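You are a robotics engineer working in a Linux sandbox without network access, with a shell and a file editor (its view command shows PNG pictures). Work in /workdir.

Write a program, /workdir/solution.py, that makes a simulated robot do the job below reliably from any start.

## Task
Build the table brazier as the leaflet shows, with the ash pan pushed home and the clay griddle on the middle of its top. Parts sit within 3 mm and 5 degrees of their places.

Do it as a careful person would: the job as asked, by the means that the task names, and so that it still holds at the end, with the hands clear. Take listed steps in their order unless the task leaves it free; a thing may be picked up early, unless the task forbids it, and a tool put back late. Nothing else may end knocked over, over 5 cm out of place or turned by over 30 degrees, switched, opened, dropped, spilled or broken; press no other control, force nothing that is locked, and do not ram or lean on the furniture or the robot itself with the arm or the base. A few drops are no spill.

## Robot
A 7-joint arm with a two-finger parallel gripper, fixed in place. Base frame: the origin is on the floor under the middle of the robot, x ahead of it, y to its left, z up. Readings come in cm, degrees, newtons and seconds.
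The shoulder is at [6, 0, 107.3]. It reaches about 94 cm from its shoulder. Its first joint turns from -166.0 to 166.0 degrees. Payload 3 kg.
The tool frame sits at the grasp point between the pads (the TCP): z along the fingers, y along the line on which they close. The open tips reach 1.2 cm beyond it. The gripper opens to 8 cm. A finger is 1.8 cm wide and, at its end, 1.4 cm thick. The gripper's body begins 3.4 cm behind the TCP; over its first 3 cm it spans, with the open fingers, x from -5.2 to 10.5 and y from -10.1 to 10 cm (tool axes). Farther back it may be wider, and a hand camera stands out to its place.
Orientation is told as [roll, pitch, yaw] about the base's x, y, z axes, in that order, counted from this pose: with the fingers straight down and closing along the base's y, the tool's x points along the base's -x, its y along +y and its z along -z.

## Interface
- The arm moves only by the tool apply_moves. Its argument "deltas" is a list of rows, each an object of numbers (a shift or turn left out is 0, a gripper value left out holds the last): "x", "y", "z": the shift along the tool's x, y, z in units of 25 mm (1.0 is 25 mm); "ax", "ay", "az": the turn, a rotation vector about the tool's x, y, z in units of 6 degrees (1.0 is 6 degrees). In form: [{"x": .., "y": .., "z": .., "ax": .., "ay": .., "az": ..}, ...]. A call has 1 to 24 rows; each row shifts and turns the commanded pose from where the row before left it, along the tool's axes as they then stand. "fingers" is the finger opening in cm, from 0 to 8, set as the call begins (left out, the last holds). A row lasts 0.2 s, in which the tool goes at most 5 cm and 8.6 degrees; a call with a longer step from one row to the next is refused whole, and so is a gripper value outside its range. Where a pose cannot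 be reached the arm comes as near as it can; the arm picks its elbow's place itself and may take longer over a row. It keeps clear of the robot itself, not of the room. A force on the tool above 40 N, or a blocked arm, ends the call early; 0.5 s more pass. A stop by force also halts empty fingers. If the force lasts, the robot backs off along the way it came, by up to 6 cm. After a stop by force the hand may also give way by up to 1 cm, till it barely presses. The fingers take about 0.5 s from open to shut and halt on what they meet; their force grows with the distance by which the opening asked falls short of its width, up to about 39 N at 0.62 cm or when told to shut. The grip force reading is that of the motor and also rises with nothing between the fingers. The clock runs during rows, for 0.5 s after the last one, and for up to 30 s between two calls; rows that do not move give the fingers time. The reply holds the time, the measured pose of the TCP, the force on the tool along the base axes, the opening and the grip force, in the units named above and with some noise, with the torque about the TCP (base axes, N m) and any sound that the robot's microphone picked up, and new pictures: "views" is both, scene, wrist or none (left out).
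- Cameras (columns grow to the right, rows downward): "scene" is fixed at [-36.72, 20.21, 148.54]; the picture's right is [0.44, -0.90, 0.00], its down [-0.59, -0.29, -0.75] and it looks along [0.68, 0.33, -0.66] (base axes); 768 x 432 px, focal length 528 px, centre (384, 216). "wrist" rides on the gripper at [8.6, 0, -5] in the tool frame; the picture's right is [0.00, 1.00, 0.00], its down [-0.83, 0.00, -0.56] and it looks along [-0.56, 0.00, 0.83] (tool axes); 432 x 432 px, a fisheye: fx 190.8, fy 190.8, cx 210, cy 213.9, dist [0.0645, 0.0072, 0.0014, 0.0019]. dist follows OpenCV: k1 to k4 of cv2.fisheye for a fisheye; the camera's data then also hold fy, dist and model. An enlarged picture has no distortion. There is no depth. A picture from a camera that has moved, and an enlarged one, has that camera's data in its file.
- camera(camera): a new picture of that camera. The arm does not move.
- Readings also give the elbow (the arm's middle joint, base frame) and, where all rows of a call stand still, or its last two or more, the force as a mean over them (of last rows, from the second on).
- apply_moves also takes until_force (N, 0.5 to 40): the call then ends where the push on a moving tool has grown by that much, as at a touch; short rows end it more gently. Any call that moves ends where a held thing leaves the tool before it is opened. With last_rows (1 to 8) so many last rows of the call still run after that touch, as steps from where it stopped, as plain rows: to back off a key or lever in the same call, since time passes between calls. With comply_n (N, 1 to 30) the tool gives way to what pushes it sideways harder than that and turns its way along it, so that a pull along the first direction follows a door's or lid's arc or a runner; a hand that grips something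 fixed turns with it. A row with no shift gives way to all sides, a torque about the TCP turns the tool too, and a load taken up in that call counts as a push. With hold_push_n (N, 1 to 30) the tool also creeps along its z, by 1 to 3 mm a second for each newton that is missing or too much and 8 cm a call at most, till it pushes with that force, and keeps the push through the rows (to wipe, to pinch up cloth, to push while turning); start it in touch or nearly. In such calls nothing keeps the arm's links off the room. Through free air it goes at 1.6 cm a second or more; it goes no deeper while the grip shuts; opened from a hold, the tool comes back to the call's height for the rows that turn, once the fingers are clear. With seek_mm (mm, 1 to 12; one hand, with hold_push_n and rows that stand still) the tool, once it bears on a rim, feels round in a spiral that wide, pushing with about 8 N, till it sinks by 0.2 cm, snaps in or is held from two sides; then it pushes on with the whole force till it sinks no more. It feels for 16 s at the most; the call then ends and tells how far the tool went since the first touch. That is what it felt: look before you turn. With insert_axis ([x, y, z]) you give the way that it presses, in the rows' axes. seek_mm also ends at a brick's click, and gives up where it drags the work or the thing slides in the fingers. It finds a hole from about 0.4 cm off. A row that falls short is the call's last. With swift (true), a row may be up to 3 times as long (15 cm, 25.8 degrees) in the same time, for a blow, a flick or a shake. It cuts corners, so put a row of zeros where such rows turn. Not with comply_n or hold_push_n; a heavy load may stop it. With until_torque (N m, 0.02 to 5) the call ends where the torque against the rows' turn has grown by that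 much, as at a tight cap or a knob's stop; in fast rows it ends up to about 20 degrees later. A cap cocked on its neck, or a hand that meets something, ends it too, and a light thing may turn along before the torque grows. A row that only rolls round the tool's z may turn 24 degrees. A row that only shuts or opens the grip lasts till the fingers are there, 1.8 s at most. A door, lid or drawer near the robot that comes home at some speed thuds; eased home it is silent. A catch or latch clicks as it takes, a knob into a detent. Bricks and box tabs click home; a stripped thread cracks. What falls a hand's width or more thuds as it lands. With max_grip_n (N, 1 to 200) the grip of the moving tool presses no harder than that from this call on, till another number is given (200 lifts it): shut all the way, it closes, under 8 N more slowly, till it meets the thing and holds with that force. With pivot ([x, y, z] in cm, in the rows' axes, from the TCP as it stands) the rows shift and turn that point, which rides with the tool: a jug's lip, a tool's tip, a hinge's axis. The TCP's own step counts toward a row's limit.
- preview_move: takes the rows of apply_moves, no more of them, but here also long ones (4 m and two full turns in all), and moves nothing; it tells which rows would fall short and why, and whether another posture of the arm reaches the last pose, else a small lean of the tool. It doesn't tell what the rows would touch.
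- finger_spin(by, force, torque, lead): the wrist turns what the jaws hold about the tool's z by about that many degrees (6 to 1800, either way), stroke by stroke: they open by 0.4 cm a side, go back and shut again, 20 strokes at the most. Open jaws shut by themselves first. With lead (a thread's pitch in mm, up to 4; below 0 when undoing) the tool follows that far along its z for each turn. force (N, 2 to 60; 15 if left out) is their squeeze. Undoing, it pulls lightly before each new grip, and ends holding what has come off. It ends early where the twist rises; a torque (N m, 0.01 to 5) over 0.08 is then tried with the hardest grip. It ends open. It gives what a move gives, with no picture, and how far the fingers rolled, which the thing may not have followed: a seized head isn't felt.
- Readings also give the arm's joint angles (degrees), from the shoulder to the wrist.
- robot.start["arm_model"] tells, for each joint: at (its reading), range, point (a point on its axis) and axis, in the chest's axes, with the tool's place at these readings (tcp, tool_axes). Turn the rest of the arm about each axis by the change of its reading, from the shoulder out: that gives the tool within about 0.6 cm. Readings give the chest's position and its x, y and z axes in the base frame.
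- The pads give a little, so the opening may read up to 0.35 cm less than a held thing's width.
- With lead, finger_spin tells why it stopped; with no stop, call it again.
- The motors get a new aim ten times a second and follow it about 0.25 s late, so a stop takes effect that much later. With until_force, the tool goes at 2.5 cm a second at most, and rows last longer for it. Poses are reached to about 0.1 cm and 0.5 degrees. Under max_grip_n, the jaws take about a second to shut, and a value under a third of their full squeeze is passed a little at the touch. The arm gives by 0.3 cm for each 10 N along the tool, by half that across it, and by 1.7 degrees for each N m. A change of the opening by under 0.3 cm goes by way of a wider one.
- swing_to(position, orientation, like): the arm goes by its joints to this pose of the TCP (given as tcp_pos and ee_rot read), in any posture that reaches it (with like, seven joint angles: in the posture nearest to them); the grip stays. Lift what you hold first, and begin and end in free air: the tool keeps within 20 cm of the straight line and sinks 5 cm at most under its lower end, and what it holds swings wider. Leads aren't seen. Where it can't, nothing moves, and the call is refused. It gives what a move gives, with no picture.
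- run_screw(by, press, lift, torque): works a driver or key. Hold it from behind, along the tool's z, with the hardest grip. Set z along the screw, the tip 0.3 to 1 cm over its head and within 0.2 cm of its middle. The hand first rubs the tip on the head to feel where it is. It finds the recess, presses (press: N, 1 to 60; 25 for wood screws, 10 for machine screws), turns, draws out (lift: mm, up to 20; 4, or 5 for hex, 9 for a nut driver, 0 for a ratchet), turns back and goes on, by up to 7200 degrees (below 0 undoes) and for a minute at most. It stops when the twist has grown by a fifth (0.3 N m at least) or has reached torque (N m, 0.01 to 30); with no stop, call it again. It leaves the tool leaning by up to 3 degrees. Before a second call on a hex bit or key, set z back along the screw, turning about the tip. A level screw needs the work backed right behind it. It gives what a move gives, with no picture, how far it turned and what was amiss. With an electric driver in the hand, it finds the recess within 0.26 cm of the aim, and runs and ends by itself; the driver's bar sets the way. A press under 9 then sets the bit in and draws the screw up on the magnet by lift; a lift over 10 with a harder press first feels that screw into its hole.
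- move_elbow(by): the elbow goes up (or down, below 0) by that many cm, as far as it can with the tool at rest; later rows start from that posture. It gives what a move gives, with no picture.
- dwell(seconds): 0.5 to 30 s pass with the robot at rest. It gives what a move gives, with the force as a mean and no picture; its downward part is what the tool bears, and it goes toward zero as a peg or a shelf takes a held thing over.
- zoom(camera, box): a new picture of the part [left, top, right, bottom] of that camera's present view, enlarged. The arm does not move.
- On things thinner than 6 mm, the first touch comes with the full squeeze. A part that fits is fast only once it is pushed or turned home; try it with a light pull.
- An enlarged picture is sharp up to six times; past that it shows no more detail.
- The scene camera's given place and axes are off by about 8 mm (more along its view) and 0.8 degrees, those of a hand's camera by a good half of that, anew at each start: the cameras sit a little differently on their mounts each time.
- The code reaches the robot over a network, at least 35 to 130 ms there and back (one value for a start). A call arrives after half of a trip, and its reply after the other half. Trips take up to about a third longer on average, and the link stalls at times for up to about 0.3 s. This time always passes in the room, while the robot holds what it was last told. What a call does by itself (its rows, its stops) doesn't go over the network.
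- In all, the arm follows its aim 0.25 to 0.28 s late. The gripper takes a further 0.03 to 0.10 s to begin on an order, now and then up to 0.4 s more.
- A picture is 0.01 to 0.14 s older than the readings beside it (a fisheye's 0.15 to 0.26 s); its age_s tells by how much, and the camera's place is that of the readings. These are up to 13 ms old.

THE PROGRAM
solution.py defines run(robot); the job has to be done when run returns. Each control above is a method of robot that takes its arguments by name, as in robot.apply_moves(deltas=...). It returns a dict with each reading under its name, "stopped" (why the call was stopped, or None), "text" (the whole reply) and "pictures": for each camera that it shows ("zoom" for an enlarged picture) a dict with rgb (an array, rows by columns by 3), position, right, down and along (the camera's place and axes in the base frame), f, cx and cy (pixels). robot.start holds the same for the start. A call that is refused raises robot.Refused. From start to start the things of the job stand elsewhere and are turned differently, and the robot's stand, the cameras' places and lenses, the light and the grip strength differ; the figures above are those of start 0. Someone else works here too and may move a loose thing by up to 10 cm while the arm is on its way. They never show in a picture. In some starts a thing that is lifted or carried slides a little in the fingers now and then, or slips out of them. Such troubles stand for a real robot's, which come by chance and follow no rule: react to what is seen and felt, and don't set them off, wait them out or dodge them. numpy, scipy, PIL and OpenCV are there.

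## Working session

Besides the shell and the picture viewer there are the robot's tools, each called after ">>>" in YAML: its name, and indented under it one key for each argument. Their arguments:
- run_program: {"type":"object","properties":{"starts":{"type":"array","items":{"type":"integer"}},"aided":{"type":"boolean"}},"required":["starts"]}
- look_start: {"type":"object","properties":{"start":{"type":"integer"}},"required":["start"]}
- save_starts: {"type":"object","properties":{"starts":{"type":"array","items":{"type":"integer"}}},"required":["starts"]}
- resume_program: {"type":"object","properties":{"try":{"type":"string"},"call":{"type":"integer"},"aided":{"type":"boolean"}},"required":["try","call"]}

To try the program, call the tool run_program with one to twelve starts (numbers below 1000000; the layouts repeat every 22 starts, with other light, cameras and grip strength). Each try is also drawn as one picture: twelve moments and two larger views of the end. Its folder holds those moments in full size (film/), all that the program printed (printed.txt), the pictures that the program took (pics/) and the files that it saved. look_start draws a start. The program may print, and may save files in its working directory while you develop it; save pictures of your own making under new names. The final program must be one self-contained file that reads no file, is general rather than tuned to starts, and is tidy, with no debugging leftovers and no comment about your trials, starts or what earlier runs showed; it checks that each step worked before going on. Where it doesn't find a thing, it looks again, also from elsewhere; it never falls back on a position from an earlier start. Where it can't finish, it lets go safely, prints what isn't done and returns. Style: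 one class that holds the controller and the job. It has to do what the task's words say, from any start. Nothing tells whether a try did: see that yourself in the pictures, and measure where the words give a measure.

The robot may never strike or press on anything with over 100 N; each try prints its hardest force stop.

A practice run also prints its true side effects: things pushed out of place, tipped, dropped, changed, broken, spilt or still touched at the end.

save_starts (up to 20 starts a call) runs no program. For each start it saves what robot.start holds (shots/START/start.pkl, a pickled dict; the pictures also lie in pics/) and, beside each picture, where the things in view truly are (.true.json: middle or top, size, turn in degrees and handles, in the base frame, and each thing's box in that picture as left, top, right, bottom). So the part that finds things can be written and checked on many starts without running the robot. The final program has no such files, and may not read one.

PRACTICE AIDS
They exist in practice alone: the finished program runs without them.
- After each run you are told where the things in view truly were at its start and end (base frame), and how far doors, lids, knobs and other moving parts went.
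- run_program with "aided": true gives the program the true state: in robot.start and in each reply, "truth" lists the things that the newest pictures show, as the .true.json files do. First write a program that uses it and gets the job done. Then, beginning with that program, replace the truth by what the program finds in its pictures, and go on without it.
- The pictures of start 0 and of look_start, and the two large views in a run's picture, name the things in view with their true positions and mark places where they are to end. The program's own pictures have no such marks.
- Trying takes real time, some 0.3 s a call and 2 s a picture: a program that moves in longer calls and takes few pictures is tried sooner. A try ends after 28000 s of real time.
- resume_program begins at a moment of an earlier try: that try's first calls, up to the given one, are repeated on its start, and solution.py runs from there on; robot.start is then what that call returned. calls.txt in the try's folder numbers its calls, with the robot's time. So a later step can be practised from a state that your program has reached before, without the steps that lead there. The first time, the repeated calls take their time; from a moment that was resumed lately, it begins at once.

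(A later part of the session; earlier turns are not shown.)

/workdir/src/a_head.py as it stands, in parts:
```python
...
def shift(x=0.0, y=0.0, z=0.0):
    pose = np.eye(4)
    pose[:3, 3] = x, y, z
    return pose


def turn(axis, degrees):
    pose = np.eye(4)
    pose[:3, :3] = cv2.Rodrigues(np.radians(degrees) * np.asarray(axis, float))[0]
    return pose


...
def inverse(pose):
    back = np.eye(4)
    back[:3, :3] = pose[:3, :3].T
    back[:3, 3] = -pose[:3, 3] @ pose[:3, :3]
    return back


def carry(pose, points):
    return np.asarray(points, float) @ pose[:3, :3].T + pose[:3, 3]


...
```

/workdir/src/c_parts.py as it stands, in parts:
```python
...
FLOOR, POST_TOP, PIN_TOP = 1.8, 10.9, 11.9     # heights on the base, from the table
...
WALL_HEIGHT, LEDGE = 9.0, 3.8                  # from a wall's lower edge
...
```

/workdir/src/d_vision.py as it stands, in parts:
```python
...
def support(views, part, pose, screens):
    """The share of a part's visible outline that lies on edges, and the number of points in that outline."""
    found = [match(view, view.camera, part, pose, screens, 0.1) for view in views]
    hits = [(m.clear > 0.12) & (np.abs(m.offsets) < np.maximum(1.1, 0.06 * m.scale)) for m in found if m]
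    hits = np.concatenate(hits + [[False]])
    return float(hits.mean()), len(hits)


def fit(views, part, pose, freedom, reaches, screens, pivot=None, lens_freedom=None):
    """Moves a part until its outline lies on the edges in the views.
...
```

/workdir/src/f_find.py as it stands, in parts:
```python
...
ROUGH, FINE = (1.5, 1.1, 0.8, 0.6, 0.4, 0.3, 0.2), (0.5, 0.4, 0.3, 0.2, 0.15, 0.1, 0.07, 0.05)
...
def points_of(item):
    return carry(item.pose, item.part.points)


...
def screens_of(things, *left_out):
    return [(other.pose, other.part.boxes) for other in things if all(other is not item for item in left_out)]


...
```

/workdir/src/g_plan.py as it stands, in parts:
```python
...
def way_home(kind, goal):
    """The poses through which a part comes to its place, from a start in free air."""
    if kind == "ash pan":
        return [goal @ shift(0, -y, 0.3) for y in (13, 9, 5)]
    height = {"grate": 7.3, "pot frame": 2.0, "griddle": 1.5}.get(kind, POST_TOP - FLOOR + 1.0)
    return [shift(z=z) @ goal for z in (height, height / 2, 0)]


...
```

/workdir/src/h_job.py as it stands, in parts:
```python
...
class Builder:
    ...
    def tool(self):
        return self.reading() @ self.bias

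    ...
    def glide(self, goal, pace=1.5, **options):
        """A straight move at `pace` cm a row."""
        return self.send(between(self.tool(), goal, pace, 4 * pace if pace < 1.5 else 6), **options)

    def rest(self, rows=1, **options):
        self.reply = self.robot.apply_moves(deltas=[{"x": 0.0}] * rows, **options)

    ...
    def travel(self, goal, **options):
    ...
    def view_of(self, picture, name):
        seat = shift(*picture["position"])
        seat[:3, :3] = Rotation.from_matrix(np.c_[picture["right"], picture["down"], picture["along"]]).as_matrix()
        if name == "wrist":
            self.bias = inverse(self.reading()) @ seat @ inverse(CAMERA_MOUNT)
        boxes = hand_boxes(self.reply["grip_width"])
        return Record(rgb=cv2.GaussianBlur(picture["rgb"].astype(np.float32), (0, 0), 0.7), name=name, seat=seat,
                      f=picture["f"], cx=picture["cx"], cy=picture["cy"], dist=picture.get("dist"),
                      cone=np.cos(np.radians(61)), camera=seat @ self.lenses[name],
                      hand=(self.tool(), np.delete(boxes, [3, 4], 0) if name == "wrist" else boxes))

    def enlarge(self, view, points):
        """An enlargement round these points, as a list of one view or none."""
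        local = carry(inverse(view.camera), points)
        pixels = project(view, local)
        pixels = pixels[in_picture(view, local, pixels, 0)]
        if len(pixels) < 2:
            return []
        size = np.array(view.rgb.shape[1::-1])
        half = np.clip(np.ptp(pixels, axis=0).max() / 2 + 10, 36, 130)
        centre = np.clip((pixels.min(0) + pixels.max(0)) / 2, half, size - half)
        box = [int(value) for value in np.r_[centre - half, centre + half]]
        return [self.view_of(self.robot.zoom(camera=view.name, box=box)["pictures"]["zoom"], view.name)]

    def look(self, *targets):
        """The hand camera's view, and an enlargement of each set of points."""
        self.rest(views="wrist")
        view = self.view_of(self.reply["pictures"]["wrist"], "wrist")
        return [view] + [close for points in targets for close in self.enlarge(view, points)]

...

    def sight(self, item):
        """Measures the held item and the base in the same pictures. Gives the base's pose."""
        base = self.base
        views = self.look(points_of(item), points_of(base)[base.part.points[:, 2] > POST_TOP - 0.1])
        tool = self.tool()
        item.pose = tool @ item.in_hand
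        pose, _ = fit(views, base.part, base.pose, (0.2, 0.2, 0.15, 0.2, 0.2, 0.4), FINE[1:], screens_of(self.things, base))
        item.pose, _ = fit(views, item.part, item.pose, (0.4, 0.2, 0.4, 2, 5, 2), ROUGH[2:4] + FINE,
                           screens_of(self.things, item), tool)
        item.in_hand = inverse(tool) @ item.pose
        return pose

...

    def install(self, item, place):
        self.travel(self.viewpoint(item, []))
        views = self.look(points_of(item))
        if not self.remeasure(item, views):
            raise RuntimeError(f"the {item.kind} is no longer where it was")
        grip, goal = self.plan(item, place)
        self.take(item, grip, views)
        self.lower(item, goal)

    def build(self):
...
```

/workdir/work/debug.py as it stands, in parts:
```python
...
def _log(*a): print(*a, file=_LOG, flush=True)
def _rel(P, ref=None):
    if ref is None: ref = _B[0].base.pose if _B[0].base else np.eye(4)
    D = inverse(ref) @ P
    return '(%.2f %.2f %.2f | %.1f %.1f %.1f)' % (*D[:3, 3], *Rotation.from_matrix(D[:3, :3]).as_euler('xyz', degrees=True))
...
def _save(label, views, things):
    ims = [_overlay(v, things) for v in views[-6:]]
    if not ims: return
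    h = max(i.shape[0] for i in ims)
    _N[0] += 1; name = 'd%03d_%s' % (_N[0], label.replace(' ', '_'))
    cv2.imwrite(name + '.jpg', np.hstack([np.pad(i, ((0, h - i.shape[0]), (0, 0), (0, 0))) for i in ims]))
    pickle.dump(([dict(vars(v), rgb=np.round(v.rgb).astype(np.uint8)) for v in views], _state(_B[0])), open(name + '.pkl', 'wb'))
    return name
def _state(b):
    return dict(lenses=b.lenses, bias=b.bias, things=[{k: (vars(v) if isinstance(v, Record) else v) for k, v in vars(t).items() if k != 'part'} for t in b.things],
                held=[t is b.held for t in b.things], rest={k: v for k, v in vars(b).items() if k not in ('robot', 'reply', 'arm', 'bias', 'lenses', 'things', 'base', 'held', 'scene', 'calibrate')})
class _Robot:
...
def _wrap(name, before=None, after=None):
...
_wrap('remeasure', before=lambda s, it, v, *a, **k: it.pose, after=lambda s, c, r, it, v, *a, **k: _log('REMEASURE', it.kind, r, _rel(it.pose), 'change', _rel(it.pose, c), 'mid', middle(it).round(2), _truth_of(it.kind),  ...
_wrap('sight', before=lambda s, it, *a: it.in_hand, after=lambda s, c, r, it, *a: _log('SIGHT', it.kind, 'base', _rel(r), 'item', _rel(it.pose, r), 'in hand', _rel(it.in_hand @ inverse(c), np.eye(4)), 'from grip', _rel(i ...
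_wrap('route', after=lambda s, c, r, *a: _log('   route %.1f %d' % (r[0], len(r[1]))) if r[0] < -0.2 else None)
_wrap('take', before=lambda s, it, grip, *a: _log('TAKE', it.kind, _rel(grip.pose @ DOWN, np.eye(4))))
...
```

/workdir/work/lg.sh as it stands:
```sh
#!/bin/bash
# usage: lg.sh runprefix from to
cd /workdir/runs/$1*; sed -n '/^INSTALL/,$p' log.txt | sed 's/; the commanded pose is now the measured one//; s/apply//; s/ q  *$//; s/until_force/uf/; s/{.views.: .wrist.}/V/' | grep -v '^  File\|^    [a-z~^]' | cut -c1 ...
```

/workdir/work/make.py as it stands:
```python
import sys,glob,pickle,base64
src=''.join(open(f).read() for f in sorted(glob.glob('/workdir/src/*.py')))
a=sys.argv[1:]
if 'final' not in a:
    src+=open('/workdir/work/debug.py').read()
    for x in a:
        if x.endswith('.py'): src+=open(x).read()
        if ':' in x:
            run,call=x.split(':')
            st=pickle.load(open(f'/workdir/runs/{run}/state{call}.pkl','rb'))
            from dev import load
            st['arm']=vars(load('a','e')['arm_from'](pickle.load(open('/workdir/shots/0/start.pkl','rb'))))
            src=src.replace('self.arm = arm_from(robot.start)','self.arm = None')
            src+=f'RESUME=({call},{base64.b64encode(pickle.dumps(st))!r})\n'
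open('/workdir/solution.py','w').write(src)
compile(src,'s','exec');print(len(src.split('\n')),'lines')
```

```bash
cd /workdir/work; ./lg.sh 013 12 75
```

```text
   #30 t47.5 4 {'fingers': 0.0} (20.18 -11.06 9.18 | 0.1 -0.4 177.5) F [-0.11, -1.2, 0.16] T [-0.11, 0.02, 0.0] w 0.23 36.4
   #31 t49.5 7 {'uf': 20} (20.18 -11.23 12.27 | -0.2 -0.4 177.6) F [0.2, -0.3, -2.4] T [-0.02, 0.0, 0.01] w 0.23 35.8 q [23, 25, 20, 121, -13, 37, -126]  
   #32 t55.1 24 {} (-3.39 -1.38 33.62 | 0.2 -0.1 180.0) F [-0.7, 0.0, -1.9] T [0.01, 0.0, 0.03] w 0.23 36.7 q [31, -4, 37, 122, 3, 62, -113]  
   #33 t57.3 7 {} (-0.02 6.75 20.22 | 0.2 -0.1 180.0) F [-0.2, 0.2, -2.5] T [0.0, -0.03, 0.0] w 0.23 36.1 q [37, 24, 34, 111, -17, 50, -100]  
   #34 t58.1 1 V (-0.03 6.74 20.22 | 0.2 -0.1 180.0) F [0.14, 0.31, -2.11] T [-0.01, -0.03, -0.02] w 0.23 35.7
SIGHT pierced wall base (0.00 0.04 0.03 | 0.0 -0.0 -0.0) item (0.46 7.24 11.98 | -2.9 1.9 179.9) in hand (0.27 -0.15 -0.20 | 3.1 1.6 0.2) from grip (0.21 -0.04 -0.31 | 3.2 1.9 0.2) d003_sight_pierced_wall
   #37 t59.6 2 {} (-0.14 6.46 20.19 | 3.0 -2.3 180.0) F [0.6, 0.7, -1.8] T [0.0, 0.01, 0.0] w 0.23 36.5
   #38 t60.4 1 V (-0.16 6.45 20.20 | 2.9 -2.2 180.0) F [-0.07, 0.03, -1.87] T [-0.04, -0.01, -0.01] w 0.23 36.1
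SIGHT pierced wall base (-0.02 0.02 -0.01 | 0.0 -0.0 0.1) item (0.08 6.54 12.26 | 0.4 -0.9 180.0) in hand (0.11 0.01 -0.30 | -0.7 -0.6 -0.1) from grip (0.33 -0.03 -0.61 | 2.5 1.3 0.1) d004_sight_pierced_wall
   #41 t61.7 1 {} (-0.42 6.50 19.86 | 2.5 -1.2 180.0) F [0.1, -1.0, -1.8] T [0.04, -0.03, 0.0] w 0.23 35.6
   #42 t64.3 17 {'uf': 4} (-0.28 6.41 19.22 | 2.5 -1.3 180.0) F [-0.4, 0.0, -1.8] T [0.05, 0.0, 0.0] w 0.23 35.8 q [37, 26, 34, 110, -17, 53, -100] stopped in row 10: the force on the tool changed by as much as
   #43 t65.4 23 {'uf': 6} (-0.35 6.42 19.21 | 2.5 -1.3 180.0) F [-0.4, -0.2, -1.3] T [0.03, 0.0, 0.03] w 0.23 35.9 q [37, 26, 34, 110, -17, 53, -100] stopped in row 2: the force on the tool changed by as much a
   #44 t66.7 24 {'uf': 4} (-0.33 6.43 19.20 | 2.5 -1.3 180.0) F [-1.1, -0.1, -0.3] T [0.01, 0.06, 0.0] w 0.23 36.4 q [37, 26, 34, 110, -17, 53, -100] stopped in row 4: the force on the tool changed by as much a
   #45 t68.1 3 {'fingers': 1.7} (-0.33 6.44 19.21 | 2.5 -1.3 180.0) F [0.13, -0.15, -0.31] T [0.02, 0.01, 0.02] w 1.69 0.1
   #46 t69.7 5 {} (-0.33 6.48 24.25 | 2.5 -1.3 180.0) F [-0.5, -0.1, -0.7] T [0.0, 0.01, -0.03] w 1.69 0.0
INSTALL handle wall call 46 cpu 2
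   #47 t75.4 24 {} (18.31 -1.97 26.25 | 4.6 7.1 1.0) F [0.1, -0.4, 0.1] T [0.0, 0.01, 0.03] w 1.69 0.1 q [39, 20, 10, 103, 6, 59, 45]  
   #48 t77.6 8 {} (22.33 -5.11 18.17 | -0.2 10.0 -42.4) F [0.8, 1.4, -0.1] T [0.02, -0.02, -0.03] w 1.69 0.1 q [39, 26, 4, 106, 11, 50, 79]  
   #49 t78.3 1 V (22.31 -5.11 18.16 | -0.2 10.0 -42.4) F [-0.17, 0.33, -0.21] T [0.04, -0.01, -0.01] w 1.69 0.0
REMEASURE handle wall True (20.44 -3.39 0.80 | 1.1 -0.0 -2.5) change (-0.06 0.04 0.00 | 0.6 -0.0 0.2) mid [48.95 47.28 79.24] [([48.8, 42.7, 79.3], -3.0, 2), ([49.0, 47.2, 79.3], -3.0, 2)] d005_re_handle_wall
TAKE handle wall (0.00 -0.00 8.50 | 0.0 -0.0 180.0)
   #51 t84.1 24 {'fingers': 1.7} (20.85 -3.78 16.42 | -0.7 -1.9 142.6) F [-0.3, 0.3, -0.9] T [-0.02, -0.02, -0.03] w 1.69 0.0 q [19, 30, 30, 107, -18, 47, -84]  
   #52 t85.7 5 {'fingers': 1.7} (20.61 -3.58 16.16 | -1.0 -0.1 177.6) F [-0.3, -0.3, 0.5] T [0.0, 0.01, -0.01] w 1.69 0.0
   #53 t86.5 1 V (20.60 -3.57 16.21 | -1.0 0.0 177.6) F [0.11, 0.21, -0.27] T [-0.02, 0.01, -0.04] w 1.69 0.0
REMEASURE handle wall True (20.48 -3.29 0.80 | 1.7 -0.0 -2.6) change (0.03 0.10 0.00 | 0.5 0.0 -0.1) mid [48.98 47.33 79.25] [([48.8, 42.7, 79.3], -3.0, 2), ([49.0, 47.2, 79.3], -3.0, 2)] d006_re_handle_wall
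   #55 t89.2 3 {'uf': 8} (20.42 -3.51 11.77 | -1.6 -0.1 177.6) F [-0.4, 0.6, -0.1] T [0.0, -0.01, 0.0] w 1.69 0.0
   #56 t91.2 7 {'uf': 5} (20.44 -3.69 9.40 | -1.7 -0.2 177.1) F [0.8, 0.1, -0.7] T [0.0, 0.0, 0.02] w 1.69 0.1 q [17, 39, 32, 108, -28, 41, -112]  
   #57 t92.8 4 {'fingers': 0.0} (20.42 -3.67 9.41 | -2.1 0.1 177.3) F [-0.42, 0.67, 0.03] T [0.05, 0.03, 0.11] w 0.23 35.9
   #58 t94.6 6 {'uf': 20} (20.42 -3.71 12.38 | -2.1 0.1 177.1) F [-0.5, -0.1, -2.8] T [0.0, 0.01, 0.01] w 0.23 36.0
   route -0.8 29
   #59 t99.3 19 {} (6.61 0.01 20.54 | -0.6 0.7 90.5) F [0.2, -0.3, -1.6] T [0.0, 0.03, 0.01] w 0.23 36.2 q [32, 17, 29, 118, -12, 48, -22]  
   #60 t100.1 1 V (6.60 -0.01 20.55 | -0.6 0.7 90.0) F [0.19, -0.2, -2.21] T [0.0, 0.01, 0.04] w 0.23 35.8
SIGHT handle wall base (0.01 0.01 0.05 | -0.0 -0.0 -0.0) item (6.63 -0.08 11.71 | -0.0 -1.4 -89.8) in hand (-0.11 0.01 0.19 | -0.1 0.9 -0.1) from grip (-0.08 -0.04 0.31 | -0.6 0.7 -0.2) d007_sight_handle_wall
   #63 t101.4 1 {} (6.54 -0.27 20.78 | -0.4 -0.7 90.0) F [0.7, 1.0, -3.0] T [0.0, -0.01, 0.01] w 0.23 35.4
   #64 t102.2 1 V (6.56 -0.27 20.79 | -0.4 -0.7 90.0) F [-0.01, 0.43, -2.34] T [0.01, 0.03, -0.01] w 0.23 35.8
SIGHT handle wall base (-0.01 -0.00 0.02 | 0.0 -0.0 0.0) item (6.56 -0.14 11.84 | -0.3 -0.7 -89.8) in hand (-0.07 -0.00 0.10 | -0.1 0.7 -0.0) from grip (-0.15 -0.05 0.41 | -0.7 1.4 -0.2) d008_sight_handle_wall
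   #67 t103.5 1 {} (6.56 -0.11 20.85 | -0.7 -1.8 90.0) F [0.0, 0.0, -1.8] T [0.01, -0.01, -0.03] w 0.23 35.7
   #68 t107.5 17 {'uf': 4} (6.56 -0.31 19.34 | -0.8 -1.5 89.4) F [0.1, -0.3, 0.1] T [0.15, -0.01, -0.03] w 0.23 36.2 q [32, 17, 29, 121, -12, 43, -21]  
   #69 t108.5 21 {'uf': 6} (6.58 -0.29 19.30 | -0.7 -1.1 89.5) F [0.5, -0.3, -2.5] T [-0.01, -0.04, 0.02] w 0.23 36.8 q [32, 17, 29, 121, -12, 43, -21] stopped in row 2: the force on the tool changed by as much
   #70 t110.0 24 {'uf': 4} (6.51 -0.17 19.25 | -0.7 -1.2 89.5) F [0.6, -0.3, -2.2] T [0.02, -0.01, -0.01] w 0.23 36.1 q [32, 17, 29, 121, -12, 43, -21] stopped in row 4: the force on the tool changed by as much
   #71 t111.4 3 {'fingers': 1.7} (6.52 -0.17 19.26 | -0.7 -1.2 89.5) F [-0.1, 0.05, -0.33] T [-0.01, 0.05, -0.02] w 1.71 0.2 q   heard: thud
   #72 t113.0 5 {} (6.54 -0.32 24.25 | -0.7 -1.2 89.5) F [0.6, -0.3, 0.8] T [0.0, 0.0, 0.0] w 1.71 0.0
INSTALL handle wall call 72 cpu 4
   #73 t117.7 20 {} (22.00 -9.58 18.00 | 0.3 10.2 -44.9) F [-0.1, 0.6, 0.0] T [-0.02, 0.03, 0.02] w 1.71 0.0 q [30, 21, 11, 114, 9, 46, 79]  
   #74 t118.5 1 V (22.02 -9.58 18.01 | 0.3 10.2 -44.9) F [0.16, -0.1, -0.02] T [-0.01, 0.0, 0.03] w 1.71 0.1
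REMEASURE handle wall True (20.23 -8.04 0.80 | 0.9 -0.0 -2.3) change (-0.06 0.01 0.00 | 0.3 -0.0 0.1) mid [48.73 42.64 79.24] [([48.8, 42.6, 79.3], -3.0, 2), ([35.2, 50.6, 86.4], -88.0, 32)] d009_re_handle_wall
TAKE handle wall (-0.05 0.00 8.64 | 0.0 -10.0 0.0)
   #76 t120.9 7 {'fingers': 1.7} (20.18 -8.15 16.52 | 0.7 -10.1 -2.1) F [0.5, 0.3, 0.6] T [0.01, 0.02, -0.02] w 1.71 0.0 q [37, 20, 9, 121, -18, 33, 62]  
   #77 t121.7 1 V (20.19 -8.16 16.51 | 0.7 -10.0 -2.2) F [-0.22, -0.12, 0.04] T [0.04, 0.0, 0.0] w 1.71 0.0
REMEASURE handle wall True (20.27 -7.95 0.80 | 1.5 0.0 -2.4) change (0.04 0.10 0.00 | 0.6 0.0 -0.2) mid [48.77 42.69 79.25] [([48.8, 42.6, 79.3], -3.0, 2), ([35.2, 50.6, 86.4], -88.0, 32)] d010_re_handle_wall
   #79 t124.4 4 {'uf': 8} (20.23 -8.26 12.05 | 1.4 -9.9 -2.9) F [-0.5, -0.4, -0.1] T [0.03, 0.01, 0.01] w 1.71 0.1
   #80 t126.4 7 {'uf': 5} (20.20 -8.37 9.28 | 1.4 -9.9 -2.5) F [0.6, 0.3, 0.6] T [0.0, -0.02, 0.0] w 1.71 0.1 q [38, 28, 6, 121, -22, 25, 66]  
   #81 t128.0 4 {'fingers': 0.0} (20.22 -8.29 9.28 | 1.5 -9.9 -2.5) F [0.01, 0.33, 0.06] T [-0.03, -0.03, 0.0] w 0.21 36.0
   #82 t129.8 6 {'uf': 20} (20.21 -8.33 12.38 | 1.4 -9.9 -2.5) F [0.7, -0.1, -3.0] T [0.0, -0.02, 0.01] w 0.21 35.8
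   #83 t135.4 24 {} (-7.98 -9.75 32.35 | 0.2 -9.5 83.1) F [-0.3, -0.1, -1.9] T [-0.03, -0.01, 0.03] w 0.21 36.0 q [60, -24, 9, 147, 8, 48, -19]  
   #84 t137.7 8 {} (-6.53 -0.13 20.27 | -0.2 -10.1 90.2) F [0.9, 0.5, -2.5] T [-0.03, -0.03, -0.03] w 0.21 35.4 q [61, 4, 11, 138, 4, 29, -22]  
   #85 t138.5 1 V (-6.56 -0.14 20.31 | -0.3 -10.0 90.2) F [-0.3, 0.11, -2.27] T [0.03, -0.01, -0.01] w 0.21 36.3
SIGHT handle wall base (-0.01 -0.04 -0.02 | -0.0 0.1 -0.1) item (-6.57 -0.07 11.87 | 0.2 0.2 90.4) in hand (0.01 -0.10 -0.00 | -0.6 0.2 -0.2) from grip (-0.02 -0.03 -0.17 | -0.6 0.1 -0.0) d011_sight_handle_wall
   #88 t139.7 1 {} (-6.61 -0.07 20.37 | -0.3 -9.9 89.8) F [-0.8, 0.4, -2.3] T [0.02, 0.03, -0.02] w 0.21 36.1
   #89 t140.5 1 V (-6.61 -0.08 20.36 | -0.3 -9.9 89.7) F [0.17, 0.19, -1.99] T [-0.01, -0.02, 0.0] w 0.21 36.2
SIGHT handle wall base (0.01 -0.01 -0.01 | -0.0 0.1 -0.1) item (-6.65 0.02 11.89 | 0.2 0.1 89.9) in hand (-0.01 -0.00 0.02 | -0.0 -0.1 0.0) from grip (-0.04 -0.03 -0.16 | -0.6 0.1 -0.0) d012_sight_handle_wall
   #92 t141.8 1 {} (-6.64 -0.07 20.25 | -0.6 -10.3 89.8) F [0.5, 0.3, -2.9] T [0.05, 0.01, 0.02] w 0.21 35.8
   #93 t144.9 15 {'uf': 4} (-6.56 -0.15 19.40 | -0.6 -10.1 89.8) F [-0.2, -0.3, -2.4] T [-0.02, 0.02, -0.01] w 0.21 36.0 q [61, 5, 11, 138, 3, 27, -20] stopped in row 13: the force on the tool changed by as muc
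   #94 t146.0 22 {'uf': 6} (-6.55 -0.10 19.39 | -0.6 -10.1 89.8) F [0.2, 0.1, -3.0] T [0.01, 0.01, -0.03] w 0.21 35.8 q [61, 5, 11, 138, 3, 27, -20] stopped in row 2: the force on the tool changed by as much as
```

```bash
cd /workdir/runs/013*; python3 -c "
import cv2,numpy as np
a=cv2.imread('d012_sight_handle_wall.jpg');b=cv2.imread('d004_sight_pierced_wall.jpg');cv2.imwrite('../../work/m1.png',np.vstack([a,b]))"
```

```text
(no output)
```

View /workdir/work/m1.png

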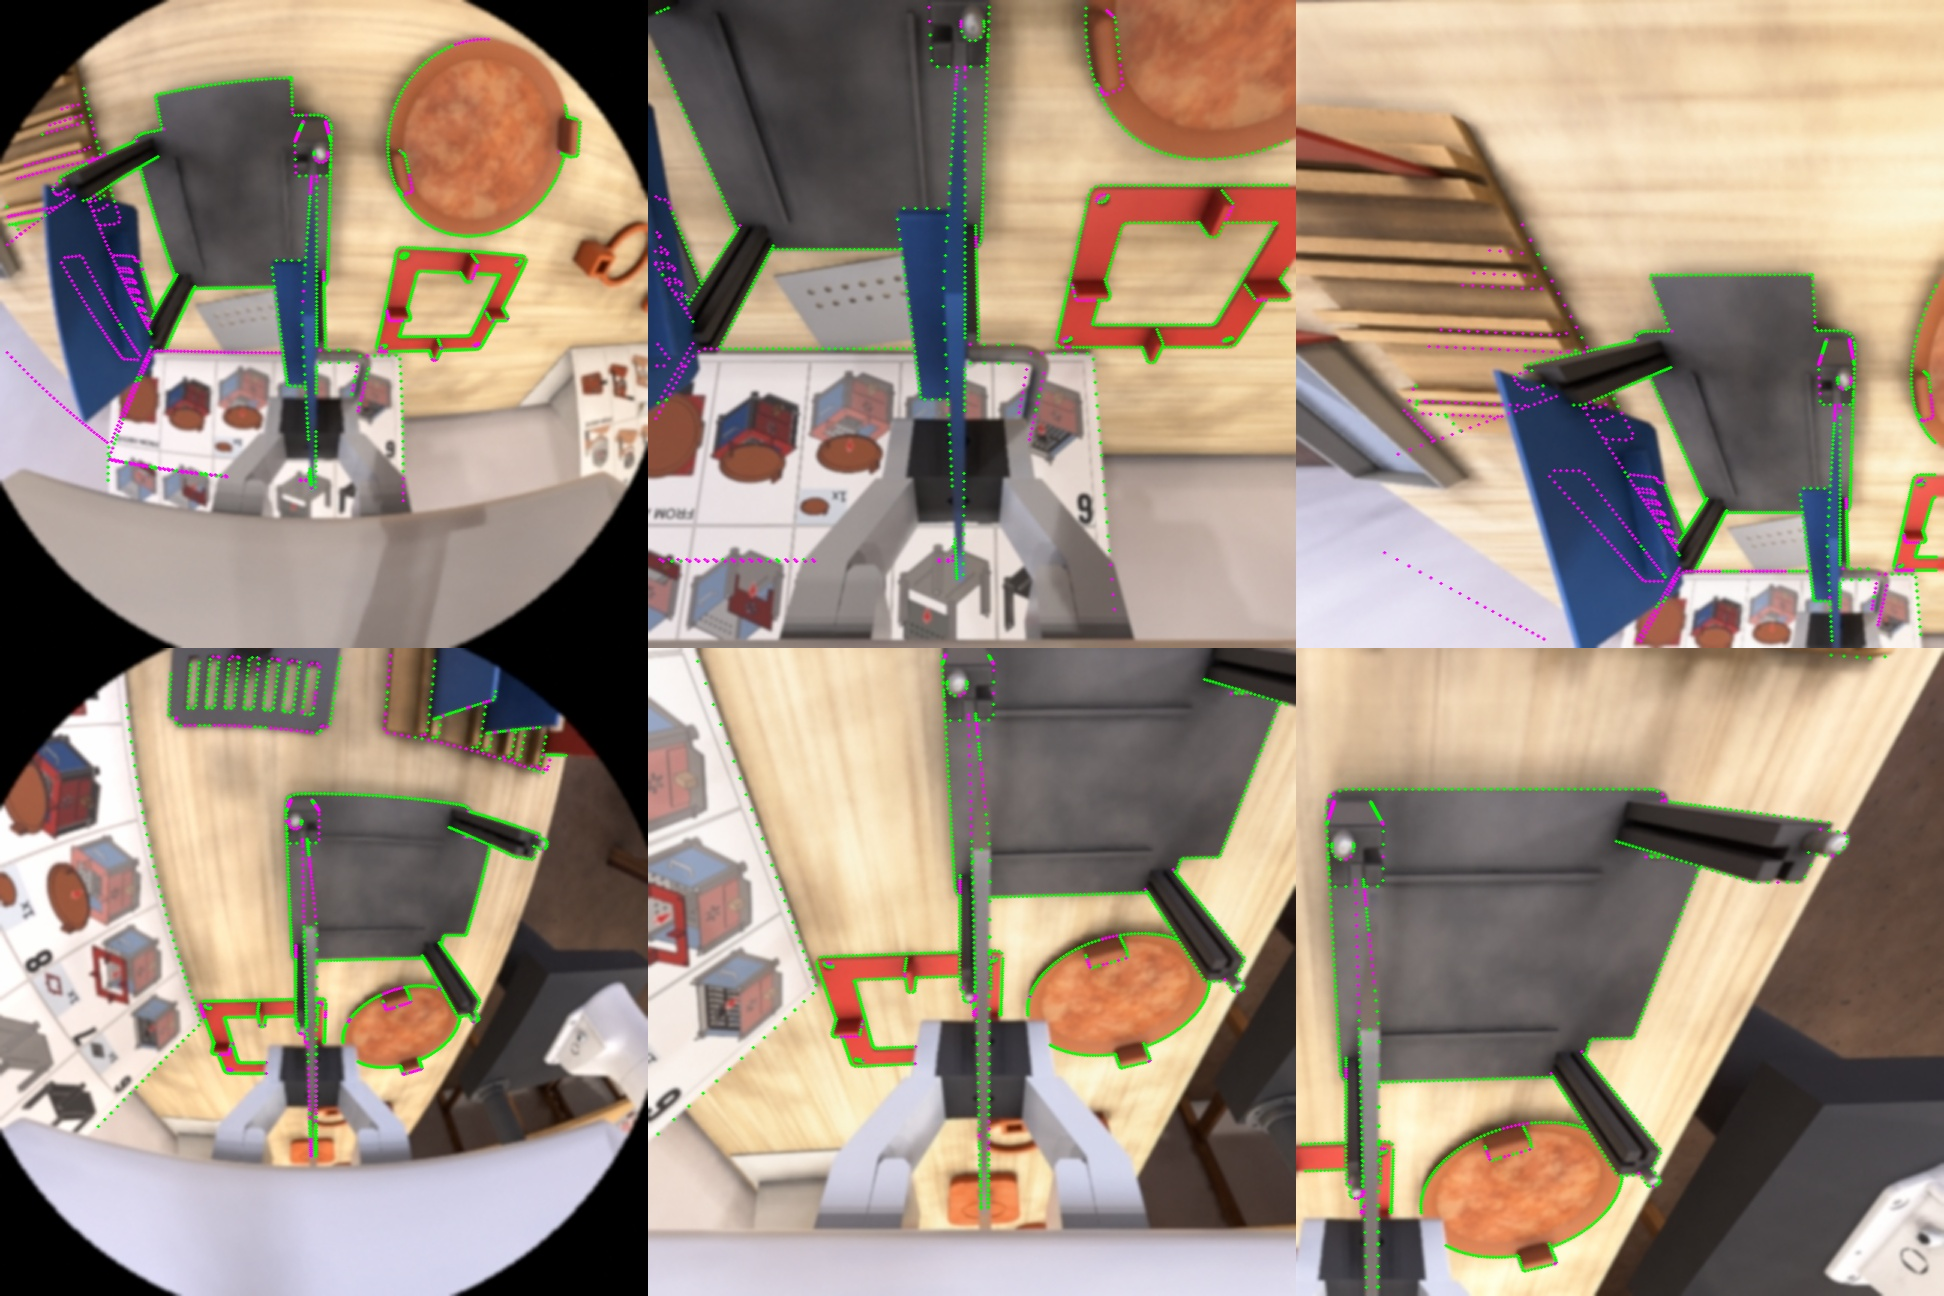

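```bash
cd /workdir/work; sed -i 's/(0.4, 0.2, 0.4, 2, 5, 2)/(0.4, 0.2, 0.4, 0.2, 5, 0.5)/' ../src/h_job.py; cat > x1.py <<'E'
def EXPERIMENT(b):
    item=next(t for t in b.things if t.kind=='pierced wall')
    def lower(item,goal):
        place=inverse(b.base.pose)@goal
        b.travel(shift(z=10.1)@goal@inverse(item.in_hand))
        item.in_hand=inverse(item.grip.pose)
        base=b.sight(item);goal=base@place
        def at(y,z): return base@shift(0,y,z)@place
        def tell(tag): 
            e=inverse(goal)@item.pose;_log('   @',tag,_rel(item.pose,base),'ends %.2f %.2f'%tuple(carry(inverse(base)@item.pose,[(6.1,0,0),(-6.1,0,0)])[:,1]))
        for i in range(5):
            b.glide(at(0,9.4)@inverse(item.in_hand),0.5);tell('servo')
        base=b.sight(item)
        for y in (0,.1,.2,-.1,-.2):
            for i in range(3): b.glide(at(y,9.3)@inverse(item.in_hand),0.5)
            tell('y%.2f'%y)
            b.glide(at(y,8.6)@inverse(item.in_hand),0.1,until_force=3);tell('down')
            b.glide(shift(z=.2+9.1+1.8-(item.pose[2,3]-base[2,3]))@b.tool(),0.3)
        raise ValueError
    b.lower=lower;b.build()
E
sed -i "s/'scene', 'calibrate')/'scene', 'calibrate', 'lower')/" debug.py; python3 make.py 010_start13:20 x1.py
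```

```text
1241 lines
```

>>> resume_program:
  try: "010_start13"
  call: 20

```text
start 13: the program ran to its end; ended at 86 s after 49 calls; force stops 0; side effects: br vents is still touched; picture: runs/014_start13/film.png
truly, at the start (base frame, cm): pierced wall middle [48.6, 39.4, 79.3], turned -3.0 degrees; handle wall middle [48.8, 42.6, 79.3], turned -3.0 degrees; handle wall middle [49.0, 47.2, 79.3], turned -3.0 degrees; draught wall middle [48.5, 36.1, 79.3], turned -3.0 degrees; ash pan middle [64.9, 47.0, 75.7], turned -8.0 degrees; fire grate middle [48.1, 60.4, 75.5], turned 82.0 degrees; pot frame middle [6.0, 62.5, 75.0], turned 0.0 degrees; clay griddle middle [8.0, 44.0, 75.5], turned 20.0 degrees; hinge fork middle [-15.7, 42.5, 76.8], turned 0.0 degrees; ring bracket middle [-16.1, 52.6, 75.7], turned 4.0 degrees; column sleeve middle [-25.0, 43.5, 77.7], turned 0.0 degrees; hinge pin middle [-35.0, 40.7, 74.9], turned 0.0 degrees; brazier base middle [28.5, 49.1, 79.9], turned 0.0 degrees
truly, at the end (base frame, cm): pierced wall middle [27.6, 56.9, 89.1], turned 0.0 degrees; handle wall middle [48.8, 42.6, 79.3], turned -3.0 degrees; handle wall middle [49.0, 47.2, 79.3], turned -3.0 degrees; draught wall middle [48.5, 36.1, 79.3], turned -3.0 degrees; ash pan middle [64.9, 47.0, 75.7], turned -8.0 degrees; fire grate middle [48.1, 60.4, 75.5], turned 82.0 degrees; pot frame middle [6.0, 62.5, 75.0], turned 0.0 degrees; clay griddle middle [8.0, 44.0, 75.5], turned 20.0 degrees; brazier base middle [28.4, 49.3, 79.9], turned -1.0 degrees; brazier leaflet middle [31.5, 80.4, 87.3], turned 0.0 degrees; wall rack middle [48.8, 42.2, 75.1], turned -3.0 degrees
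   ~~~~~~~~~~^^^^^^^^^^^^
  File "solution.py", line 1239, in lower
    raise ValueError
ValueError

calls 69 t 86.5 real 72 cpu 2
```

```bash
cd /workdir/work; ./lg.sh 014 9 100 | grep '@\|SIGHT\|uf\|RAISE' | cut -c1-170
```

```text
   #28 t44.0 3 {'uf': 8} (20.11 -11.17 11.77 | 0.2 -0.3 177.6) F [-0.2, -0.3, -1.1] T [-0.01, 0.02, 0.03] w 1.74 0.0
   #29 t46.1 7 {'uf': 5} (20.27 -11.05 9.24 | 0.4 0.0 177.6) F [0.4, 0.0, -1.4] T [0.02, 0.0, -0.06] w 1.74 0.0 q [25, 28, 18, 120, -16, 34, -124]  
   #31 t49.7 7 {'uf': 20} (20.22 -11.12 12.35 | 0.4 0.1 177.6) F [1.4, 0.0, -1.3] T [0.01, 0.03, 0.03] w 0.2 35.8 q [23, 25, 19, 120, -14, 38, -125]  
SIGHT pierced wall base (0.01 0.01 0.01 | 0.0 -0.0 -0.0) item (0.25 6.61 12.21 | 0.4 0.5 -179.9) in hand (0.14 -0.02 -0.40 | -0.3 0.4 -0.0) from grip (0.14 -0.02 -0.40 | 
   @ servo (0.08 6.62 11.26 | 0.1 0.1 -179.9) ends 6.61 6.64
   @ servo (0.04 6.56 11.17 | 0.2 0.1 179.6) ends 6.60 6.52
   @ servo (-0.02 6.61 11.21 | -0.2 -0.3 -179.9) ends 6.59 6.62
   @ servo (0.03 6.57 11.25 | 0.2 0.1 -179.9) ends 6.55 6.58
   @ servo (-0.10 6.56 11.19 | -0.2 0.2 179.9) ends 6.57 6.56
SIGHT pierced wall base (0.02 0.02 0.03 | 0.0 -0.0 -0.0) item (0.65 6.52 11.49 | -0.0 2.9 179.9) in hand (0.35 0.01 -0.28 | -0.1 2.8 0.0) from grip (0.47 -0.01 -0.69 | -0
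   @ y0.00 (-0.08 6.53 11.13 | 0.1 -0.1 -179.8) ends 6.51 6.55
   #48 t68.2 8 {'uf': 3} (-0.60 6.49 18.99 | -0.1 -3.4 -179.9) F [0.0, -3.9, 0.0] T [-0.27, 0.02, 0.2] w 0.2 35.8 q [36, 25, 35, 112, -14, 50, -102] stopped in row 2: the
   @ down (-0.09 6.50 11.13 | 0.4 -0.1 -179.9) ends 6.49 6.51
   @ y0.10 (-0.02 6.76 11.17 | -0.1 0.3 179.7) ends 6.79 6.72
   #53 t72.8 8 {'uf': 3} (-0.55 6.66 18.97 | -0.3 -3.0 179.9) F [0.6, -4.5, -0.4] T [-0.33, 0.04, 0.31] w 0.23 35.8 q [36, 25, 35, 111, -15, 49, -102] stopped in row 4: t
   @ down (0.01 6.70 11.11 | 0.2 0.3 179.9) ends 6.71 6.68
   @ y0.20 (0.01 6.84 11.09 | -0.3 -0.1 179.9) ends 6.86 6.83
   #58 t77.0 7 {'uf': 3} (-0.51 6.69 18.95 | -0.7 -3.3 -179.8) F [0.2, -3.5, 0.5] T [-0.26, 0.12, 0.25] w 0.23 36.2 q [35, 25, 35, 112, -15, 49, -102] stopped in row 2: t
   @ down (0.01 6.78 11.09 | -0.2 -0.0 -179.8) ends 6.77 6.80
   @ y-0.10 (0.01 6.58 11.10 | -0.1 -0.1 -179.8) ends 6.56 6.60
   #63 t81.4 8 {'uf': 3} (-0.54 6.42 18.98 | -0.6 -3.4 -179.8) F [-0.4, -0.5, -2.8] T [0.0, -0.04, -0.01] w 0.23 36.2 q [35, 25, 35, 112, -14, 49, -102] stopped in row 3:
   @ down (-0.03 6.50 11.12 | -0.1 -0.1 -179.8) ends 6.48 6.52
   @ y-0.20 (-0.01 6.33 11.13 | 0.1 0.1 -179.8) ends 6.31 6.35
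   #68 t85.6 8 {'uf': 3} (-0.57 6.27 19.01 | -0.5 -3.2 179.9) F [1.5, 0.2, -3.5] T [0.02, -0.02, 0.02] w 0.23 35.8 q [35, 25, 35, 112, -14, 49, -102] stopped in row 2: th
   @ down (-0.04 6.33 11.15 | -0.0 0.1 179.9) ends 6.35 6.32
```

```bash
cd /workdir/work; python3 - <<'E'
p='../src/h_job.py';s=open(p).read()
i=s.index('    def sight(self');j=s.index('    def install(self')
s=s[:i]+'''    def from_afar(self, item):
        """The fixed camera's view of an item, trued up on the base, as a list of one view or none."""
        base = self.base
        whole = self.view_of(self.robot.start["pictures"]["scene"], "scene")
        points = np.r_[points_of(item), points_of(base)]
        views = self.enlarge(whole, np.r_[points + 2 * Z, points - 2 * Z])
        screens = screens_of(self.things, base)
        grid = sorted(product(np.arange(-2, 2.1, 0.5), repeat=2), key=np.linalg.norm)
        for view in views:
            for pitch, yaw in grid:
                view.camera = view.seat @ self.lenses["scene"] @ turn(X, pitch) @ turn(Y, yaw)
                view.camera = view.camera @ fit([view], base.part, base.pose, np.zeros(6), ROUGH[1:] + FINE[4:], screens,
                                                lens_freedom=(0.5, 0.5, 1, 1, 1, 0.7))[1]
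                share, count = support([view], base.part, base.pose, screens)
                if share > 0.5 and count > 60:
                    self.lenses["scene"] = inverse(view.seat) @ view.camera
                    return [view]
        return []

    def follow_base(self, views):
        """Corrects the pose of the base, and of all that is built on it."""
        base = self.base
        pose, _ = fit(views, base.part, base.pose, (0.5, 0.5, 0.1, 0, 0, 1.5), ROUGH[3:] + FINE[3:],
                      screens_of(self.things, base))
        moved = pose @ inverse(base.pose)
        for item in self.things:
            if item.placed or item is base:
                item.pose = moved @ item.pose

    def sight(self, item):
        """Measures the held item and the base in the same pictures."""
        points = points_of(self.base)
        views = self.look(np.r_[points_of(item), points[self.base.part.points[:, 2] > POST_TOP - 0.1]])
        tool = self.tool()
        item.pose = tool @ item.in_hand
        self.follow_base(views)
        views += self.from_afar(item)
        item.pose, _ = fit(views, item.part, item.pose, (0.4, 0.1, 0.3, 0.1, 4, 0.3), ROUGH[2:4] + FINE,
                           screens_of(self.things, item), tool)
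        item.in_hand = inverse(tool) @ item.pose
        return views

    def servo(self, pose, tolerance=0.035):
        """Brings the held item to a pose, correcting until its lowest points are there."""
        item = self.held
        points = item.part.points[item.part.points[:, 2] < item.part.points[:, 2].min() + 0.05]
        for _ in range(7):
            self.glide(pose @ inverse(item.in_hand), 0.4, until_force=6)
            error = carry(inverse(pose) @ item.pose, points) - points
            if np.all(np.abs(error).max(0) < tolerance * np.array([3 if item.kind.endswith("wall") else 1, 1, 3])):
                break

    def let_go(self):
        item, self.held = self.held, None
        self.rest(3, fingers=float(item.grip.opening))
        self.glide(shift(z=5) @ self.tool(), 1.0)

    def lower(self, item, goal):
        """Brings the held item down into its place."""
        place = inverse(self.base.pose) @ goal
        self.travel(way_home(item.kind, goal)[0] @ inverse(item.in_hand))
        self.sight(item)
        goal = self.base.pose @ place
        if item.kind == "ash pan":
            self.servo(way_home(item.kind, goal)[0], 0.06)
            self.glide(way_home(item.kind, goal)[-1] @ inverse(item.in_hand), 0.4, until_force=5)
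        else:
            entry = {"grate": POST_TOP - FLOOR - LEDGE, "pot frame": 1.0, "griddle": 0}.get(item.kind, POST_TOP - FLOOR)
            for y in (0, 0.08, -0.08, 0.16, -0.16, 0.24, -0.24):
                aim = goal @ shift(y=y)
                self.servo(shift(z=entry + 0.35) @ aim)
                if self.glide(shift(z=entry - 0.5) @ aim @ inverse(item.in_hand), 0.1, until_force=3) or not entry:
                    break
                self.glide(shift(z=0.35) @ self.tool())
            else:
                raise RuntimeError("no way in")
            for _ in range(4):
                if item.pose[2, 3] > goal[2, 3] + 0.6:
                    self.glide(shift(z=0.4) @ aim @ inverse(item.in_hand), 0.4, until_force=6)
            self.glide(shift(z=-0.3) @ aim @ inverse(item.in_hand), 0.1, until_force=4)
        self.let_go()
        item.placed = True

'''+s[j:]
s=s.replace('''        if name == "wrist":
            self.bias''','''        if name == "wrist":
            self.bias''')
s=s.replace("36, 130)","36, 160)")
open(p,'w').write(s)
s=open('debug.py').read()
i=s.index("_wrap('sight'");j=s.index("_wrap('route'")
s=s[:i]+'''_wrap('sight', before=lambda s, it, *a: (it.in_hand, s.base.pose), after=lambda s, c, r, it, *a: _log('SIGHT', it.kind, 'base', _rel(s.base.pose, c[1]), 'item', _rel(it.pose), 'in hand', _rel(it.in_hand @ inverse(c[0]), np.eye(4)), 'from grip', _rel(it.in_hand @ it.grip.pose, np.eye(4)), ['%.2f' % support([v], it.part, it.pose, screens_of(s.things, it))[0] for v in r], _save('sight_' + it.kind, r, s.things)))
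_wrap('glide', after=lambda s, c, r, *a, **k: _log('      @', _rel(s.held.pose)) if s.held else None)
'''+s[j:]
open('debug.py','w').write(s)
E
python3 make.py 010_start13:20
```

```text
1271 lines
```

>>> resume_program:
  try: "010_start13"
  call: 20
  aided: true

```text
start 13: the program ran to its end; ended at 65 s after 18 calls; force stops 0; side effects: none; picture: runs/015_start13/film.png
truly, at the start (base frame, cm): pierced wall middle [48.6, 39.4, 79.3], turned -3.0 degrees; handle wall middle [48.8, 42.6, 79.3], turned -3.0 degrees; handle wall middle [49.0, 47.2, 79.3], turned -3.0 degrees; draught wall middle [48.5, 36.1, 79.3], turned -3.0 degrees; ash pan middle [64.9, 47.0, 75.7], turned -8.0 degrees; fire grate middle [48.1, 60.4, 75.5], turned 82.0 degrees; pot frame middle [6.0, 62.5, 75.0], turned 0.0 degrees; clay griddle middle [8.0, 44.0, 75.5], turned 20.0 degrees; hinge fork middle [-15.7, 42.5, 76.8], turned 0.0 degrees; ring bracket middle [-16.1, 52.6, 75.7], turned 4.0 degrees; column sleeve middle [-25.0, 43.5, 77.7], turned 0.0 degrees; hinge pin middle [-35.0, 40.7, 74.9], turned 0.0 degrees; brazier base middle [28.5, 49.1, 79.9], turned 0.0 degrees
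truly, at the end (base frame, cm): pierced wall middle [26.3, 42.8, 80.3], turned 0.0 degrees; handle wall middle [48.8, 42.6, 79.3], turned -3.0 degrees; handle wall middle [49.0, 47.2, 79.3], turned -3.0 degrees; draught wall middle [48.5, 36.1, 79.3], turned -3.0 degrees; ash pan middle [64.9, 47.0, 75.7], turned -8.0 degrees; fire grate middle [48.1, 60.4, 75.5], turned 82.0 degrees; pot frame middle [6.0, 62.5, 75.0], turned 0.0 degrees; clay griddle middle [8.0, 44.0, 75.5], turned 20.0 degrees; wall rack middle [48.8, 42.2, 75.1], turned -3.0 degrees; brazier base middle [28.5, 49.1, 79.9], turned 0.0 degrees
he {item.kind} is no longer where it was")
RuntimeError: the pierced wall is no longer where it was

calls 38 t 65.0 real 31 cpu 2
```

```bash
cd /workdir/work; ./lg.sh 015 1 400 | grep -A1 'SIGHT\|uf.: [34]}\|RAISE\|INSTALL\|Error' | grep -v '^--' | cut -c1-200 | sed 's/q \[[^]]*\]//'
```

```text
INSTALL pierced wall call 20 cpu 1
   #21 t33.0 16 {} (19.28 -10.95 18.55 | -0.4 -5.1 -17.3) F [0.0, -0.2, 0.8] T [0.01, -0.01, 0.01] w 7.99 0.0   
RAISE in travel the arm was stopped on its way (stopped in row 22: the held thing left the tool)
   #33 t56.2 3 {'fingers': 2.0} (-2.26 -7.95 38.50 | 0.0 0.2 179.5) F [-0.18, 0.04, -0.12] T [0.0, 0.01, 0.01] w 2.0 0.1
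INSTALL pierced wall call 34 cpu 2
   #35 t63.2 24 {} (21.44 -11.02 20.15 | 2.6 9.8 -5.4) F [0.4, 0.7, 0.1] T [-0.01, 0.0, 0.01] w 2.0 0.1   
RAISE in install the pierced wall is no longer where it was
Traceback (most recent call last):
RuntimeError: the pierced wall is no longer where it was
```

```bash
cd /workdir/work; ./lg.sh 015 10 20 250; ./lg.sh 013 8 14 250;./lg.sh 014 8 14 250; ls ../runs/015*/film
```

```text
   #28 t44.4 3 {'uf': 8} (20.12 -11.17 11.80 | 0.3 -0.3 177.7) F [-0.1, -0.3, -0.8] T [0.01, -0.02, 0.03] w 1.74 0.1
   #29 t46.4 7 {'uf': 5} (20.17 -11.07 9.24 | -0.1 -0.1 177.6) F [0.0, -0.2, 0.4] T [-0.04, 0.01, 0.0] w 1.74 0.0 q [24, 28, 18, 120, -16, 34, -124]  
   #30 t48.0 4 {'fingers': 0.0} (20.16 -11.07 9.29 | -0.1 0.0 177.6) F [-0.82, -0.15, 0.99] T [-0.01, 0.01, -0.02] w 0.22 36.1
   #31 t49.8 6 {'uf': 20} (20.10 -11.11 12.40 | -0.1 -0.1 177.6) F [-0.3, -0.4, -2.5] T [0.01, -0.01, -0.01] w 0.16 36.0
      @ (20.03 -11.12 3.91 | 0.1 -0.1 177.6)
   #32 t54.8 24 {} (-2.35 -7.93 38.48 | -0.1 0.2 179.5) F [-0.1, 0.1, -0.3] T [0.03, -0.02, 0.0] w 0.01 26.6 q [30, -18, 31, 127, 10, 68, -123] stopped in row 22: the held thing left the tool heard: thud
RAISE in travel the arm was stopped on its way (stopped in row 22: the held thing left the tool)
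   #33 t56.2 3 {'fingers': 2.0} (-2.26 -7.95 38.50 | 0.0 0.2 179.5) F [-0.18, 0.04, -0.12] T [0.0, 0.01, 0.01] w 2.0 0.1
   #34 t57.6 4 {} (-2.25 -8.05 44.54 | -0.1 0.2 179.5) F [-0.2, -0.7, -0.4] T [-0.01, 0.0, 0.03] w 2.0 0.0
INSTALL pierced wall call 34 cpu 2
   #35 t63.2 24 {} (21.44 -11.02 20.15 | 2.6 9.8 -5.4) F [0.4, 0.7, 0.1] T [-0.01, 0.0, 0.01] w 2.0 0.1 q [22, 20, 18, 113, 3, 54, 44]  
   #26 t41.2 1 V (20.07 -11.14 16.16 | 0.1 0.0 177.6) F [0.0, 0.01, -0.08] T [0.0, 0.02, 0.02] w 1.74 0.0
REMEASURE pierced wall True (20.13 -11.08 0.80 | -0.0 -0.0 177.5) change (0.03 -0.01 0.00 | 0.1 0.0 -0.2) mid [48.63 39.47 79.24] [([48.6, 39.4, 79.3], -3.0, 0)] d002_re_pierced_wall
   #28 t44.0 3 {'uf': 8} (20.12 -11.13 11.79 | 0.1 0.0 177.6) F [-0.1, -0.3, -0.7] T [0.01, -0.02, 0.03] w 1.74 0.1
   #29 t45.9 7 {'uf': 5} (20.18 -11.02 9.17 | -0.2 -0.4 177.6) F [0.0, -0.2, 0.3] T [-0.04, 0.01, 0.0] w 1.74 0.0 q [24, 28, 18, 120, -15, 34, -125]  
   #30 t47.5 4 {'fingers': 0.0} (20.18 -11.06 9.18 | 0.1 -0.4 177.5) F [-0.11, -1.2, 0.16] T [-0.11, 0.02, 0.0] w 0.23 36.4
   #31 t49.5 7 {'uf': 20} (20.18 -11.23 12.27 | -0.2 -0.4 177.6) F [0.2, -0.3, -2.4] T [-0.02, 0.0, 0.01] w 0.23 35.8 q [23, 25, 20, 121, -13, 37, -126]  
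   #32 t55.1 24 {} (-3.39 -1.38 33.62 | 0.2 -0.1 180.0) F [-0.7, 0.0, -1.9] T [0.01, 0.0, 0.03] w 0.23 36.7 q [31, -4, 37, 122, 3, 62, -113]  
   #26 t41.3 1 V (20.12 -11.12 16.22 | -0.2 0.1 177.7) F [-0.21, -0.18, -0.08] T [0.0, -0.04, 0.02] w 1.74 0.0
REMEASURE pierced wall True (20.15 -11.10 0.80 | 0.1 0.0 177.7) change (-0.01 0.03 0.00 | 0.2 -0.0 0.0) mid [48.65 39.46 79.24] [([48.6, 39.4, 79.3], -3.0, 0)] d002_re_pierced_wall
   #28 t44.0 3 {'uf': 8} (20.11 -11.17 11.77 | 0.2 -0.3 177.6) F [-0.2, -0.3, -1.1] T [-0.01, 0.02, 0.03] w 1.74 0.0
   #29 t46.1 7 {'uf': 5} (20.27 -11.05 9.24 | 0.4 0.0 177.6) F [0.4, 0.0, -1.4] T [0.02, 0.0, -0.06] w 1.74 0.0 q [25, 28, 18, 120, -16, 34, -124]  
   #30 t47.7 4 {'fingers': 0.0} (20.25 -11.05 9.26 | 0.5 0.1 177.6) F [0.14, 0.03, -0.09] T [-0.02, 0.04, 0.02] w 0.2 35.6
   #31 t49.7 7 {'uf': 20} (20.22 -11.12 12.35 | 0.4 0.1 177.6) F [1.4, 0.0, -1.3] T [0.01, 0.03, 0.03] w 0.2 35.8 q [23, 25, 19, 120, -14, 38, -125]  
   #32 t55.3 24 {} (-3.27 -1.55 33.71 | 0.1 0.0 -179.9) F [-0.2, -0.2, -1.5] T [-0.01, -0.05, 0.0] w 0.2 36.5 q [31, -5, 37, 122, 3, 62, -114]  
00_28s.png
01_34s.png
02_34s.png
03_40s.png
04_40s.png
05_46s.png
06_46s.png
07_55s.png
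08_55s.png
09_63s.png
10_63s.png
11_65s.png
```

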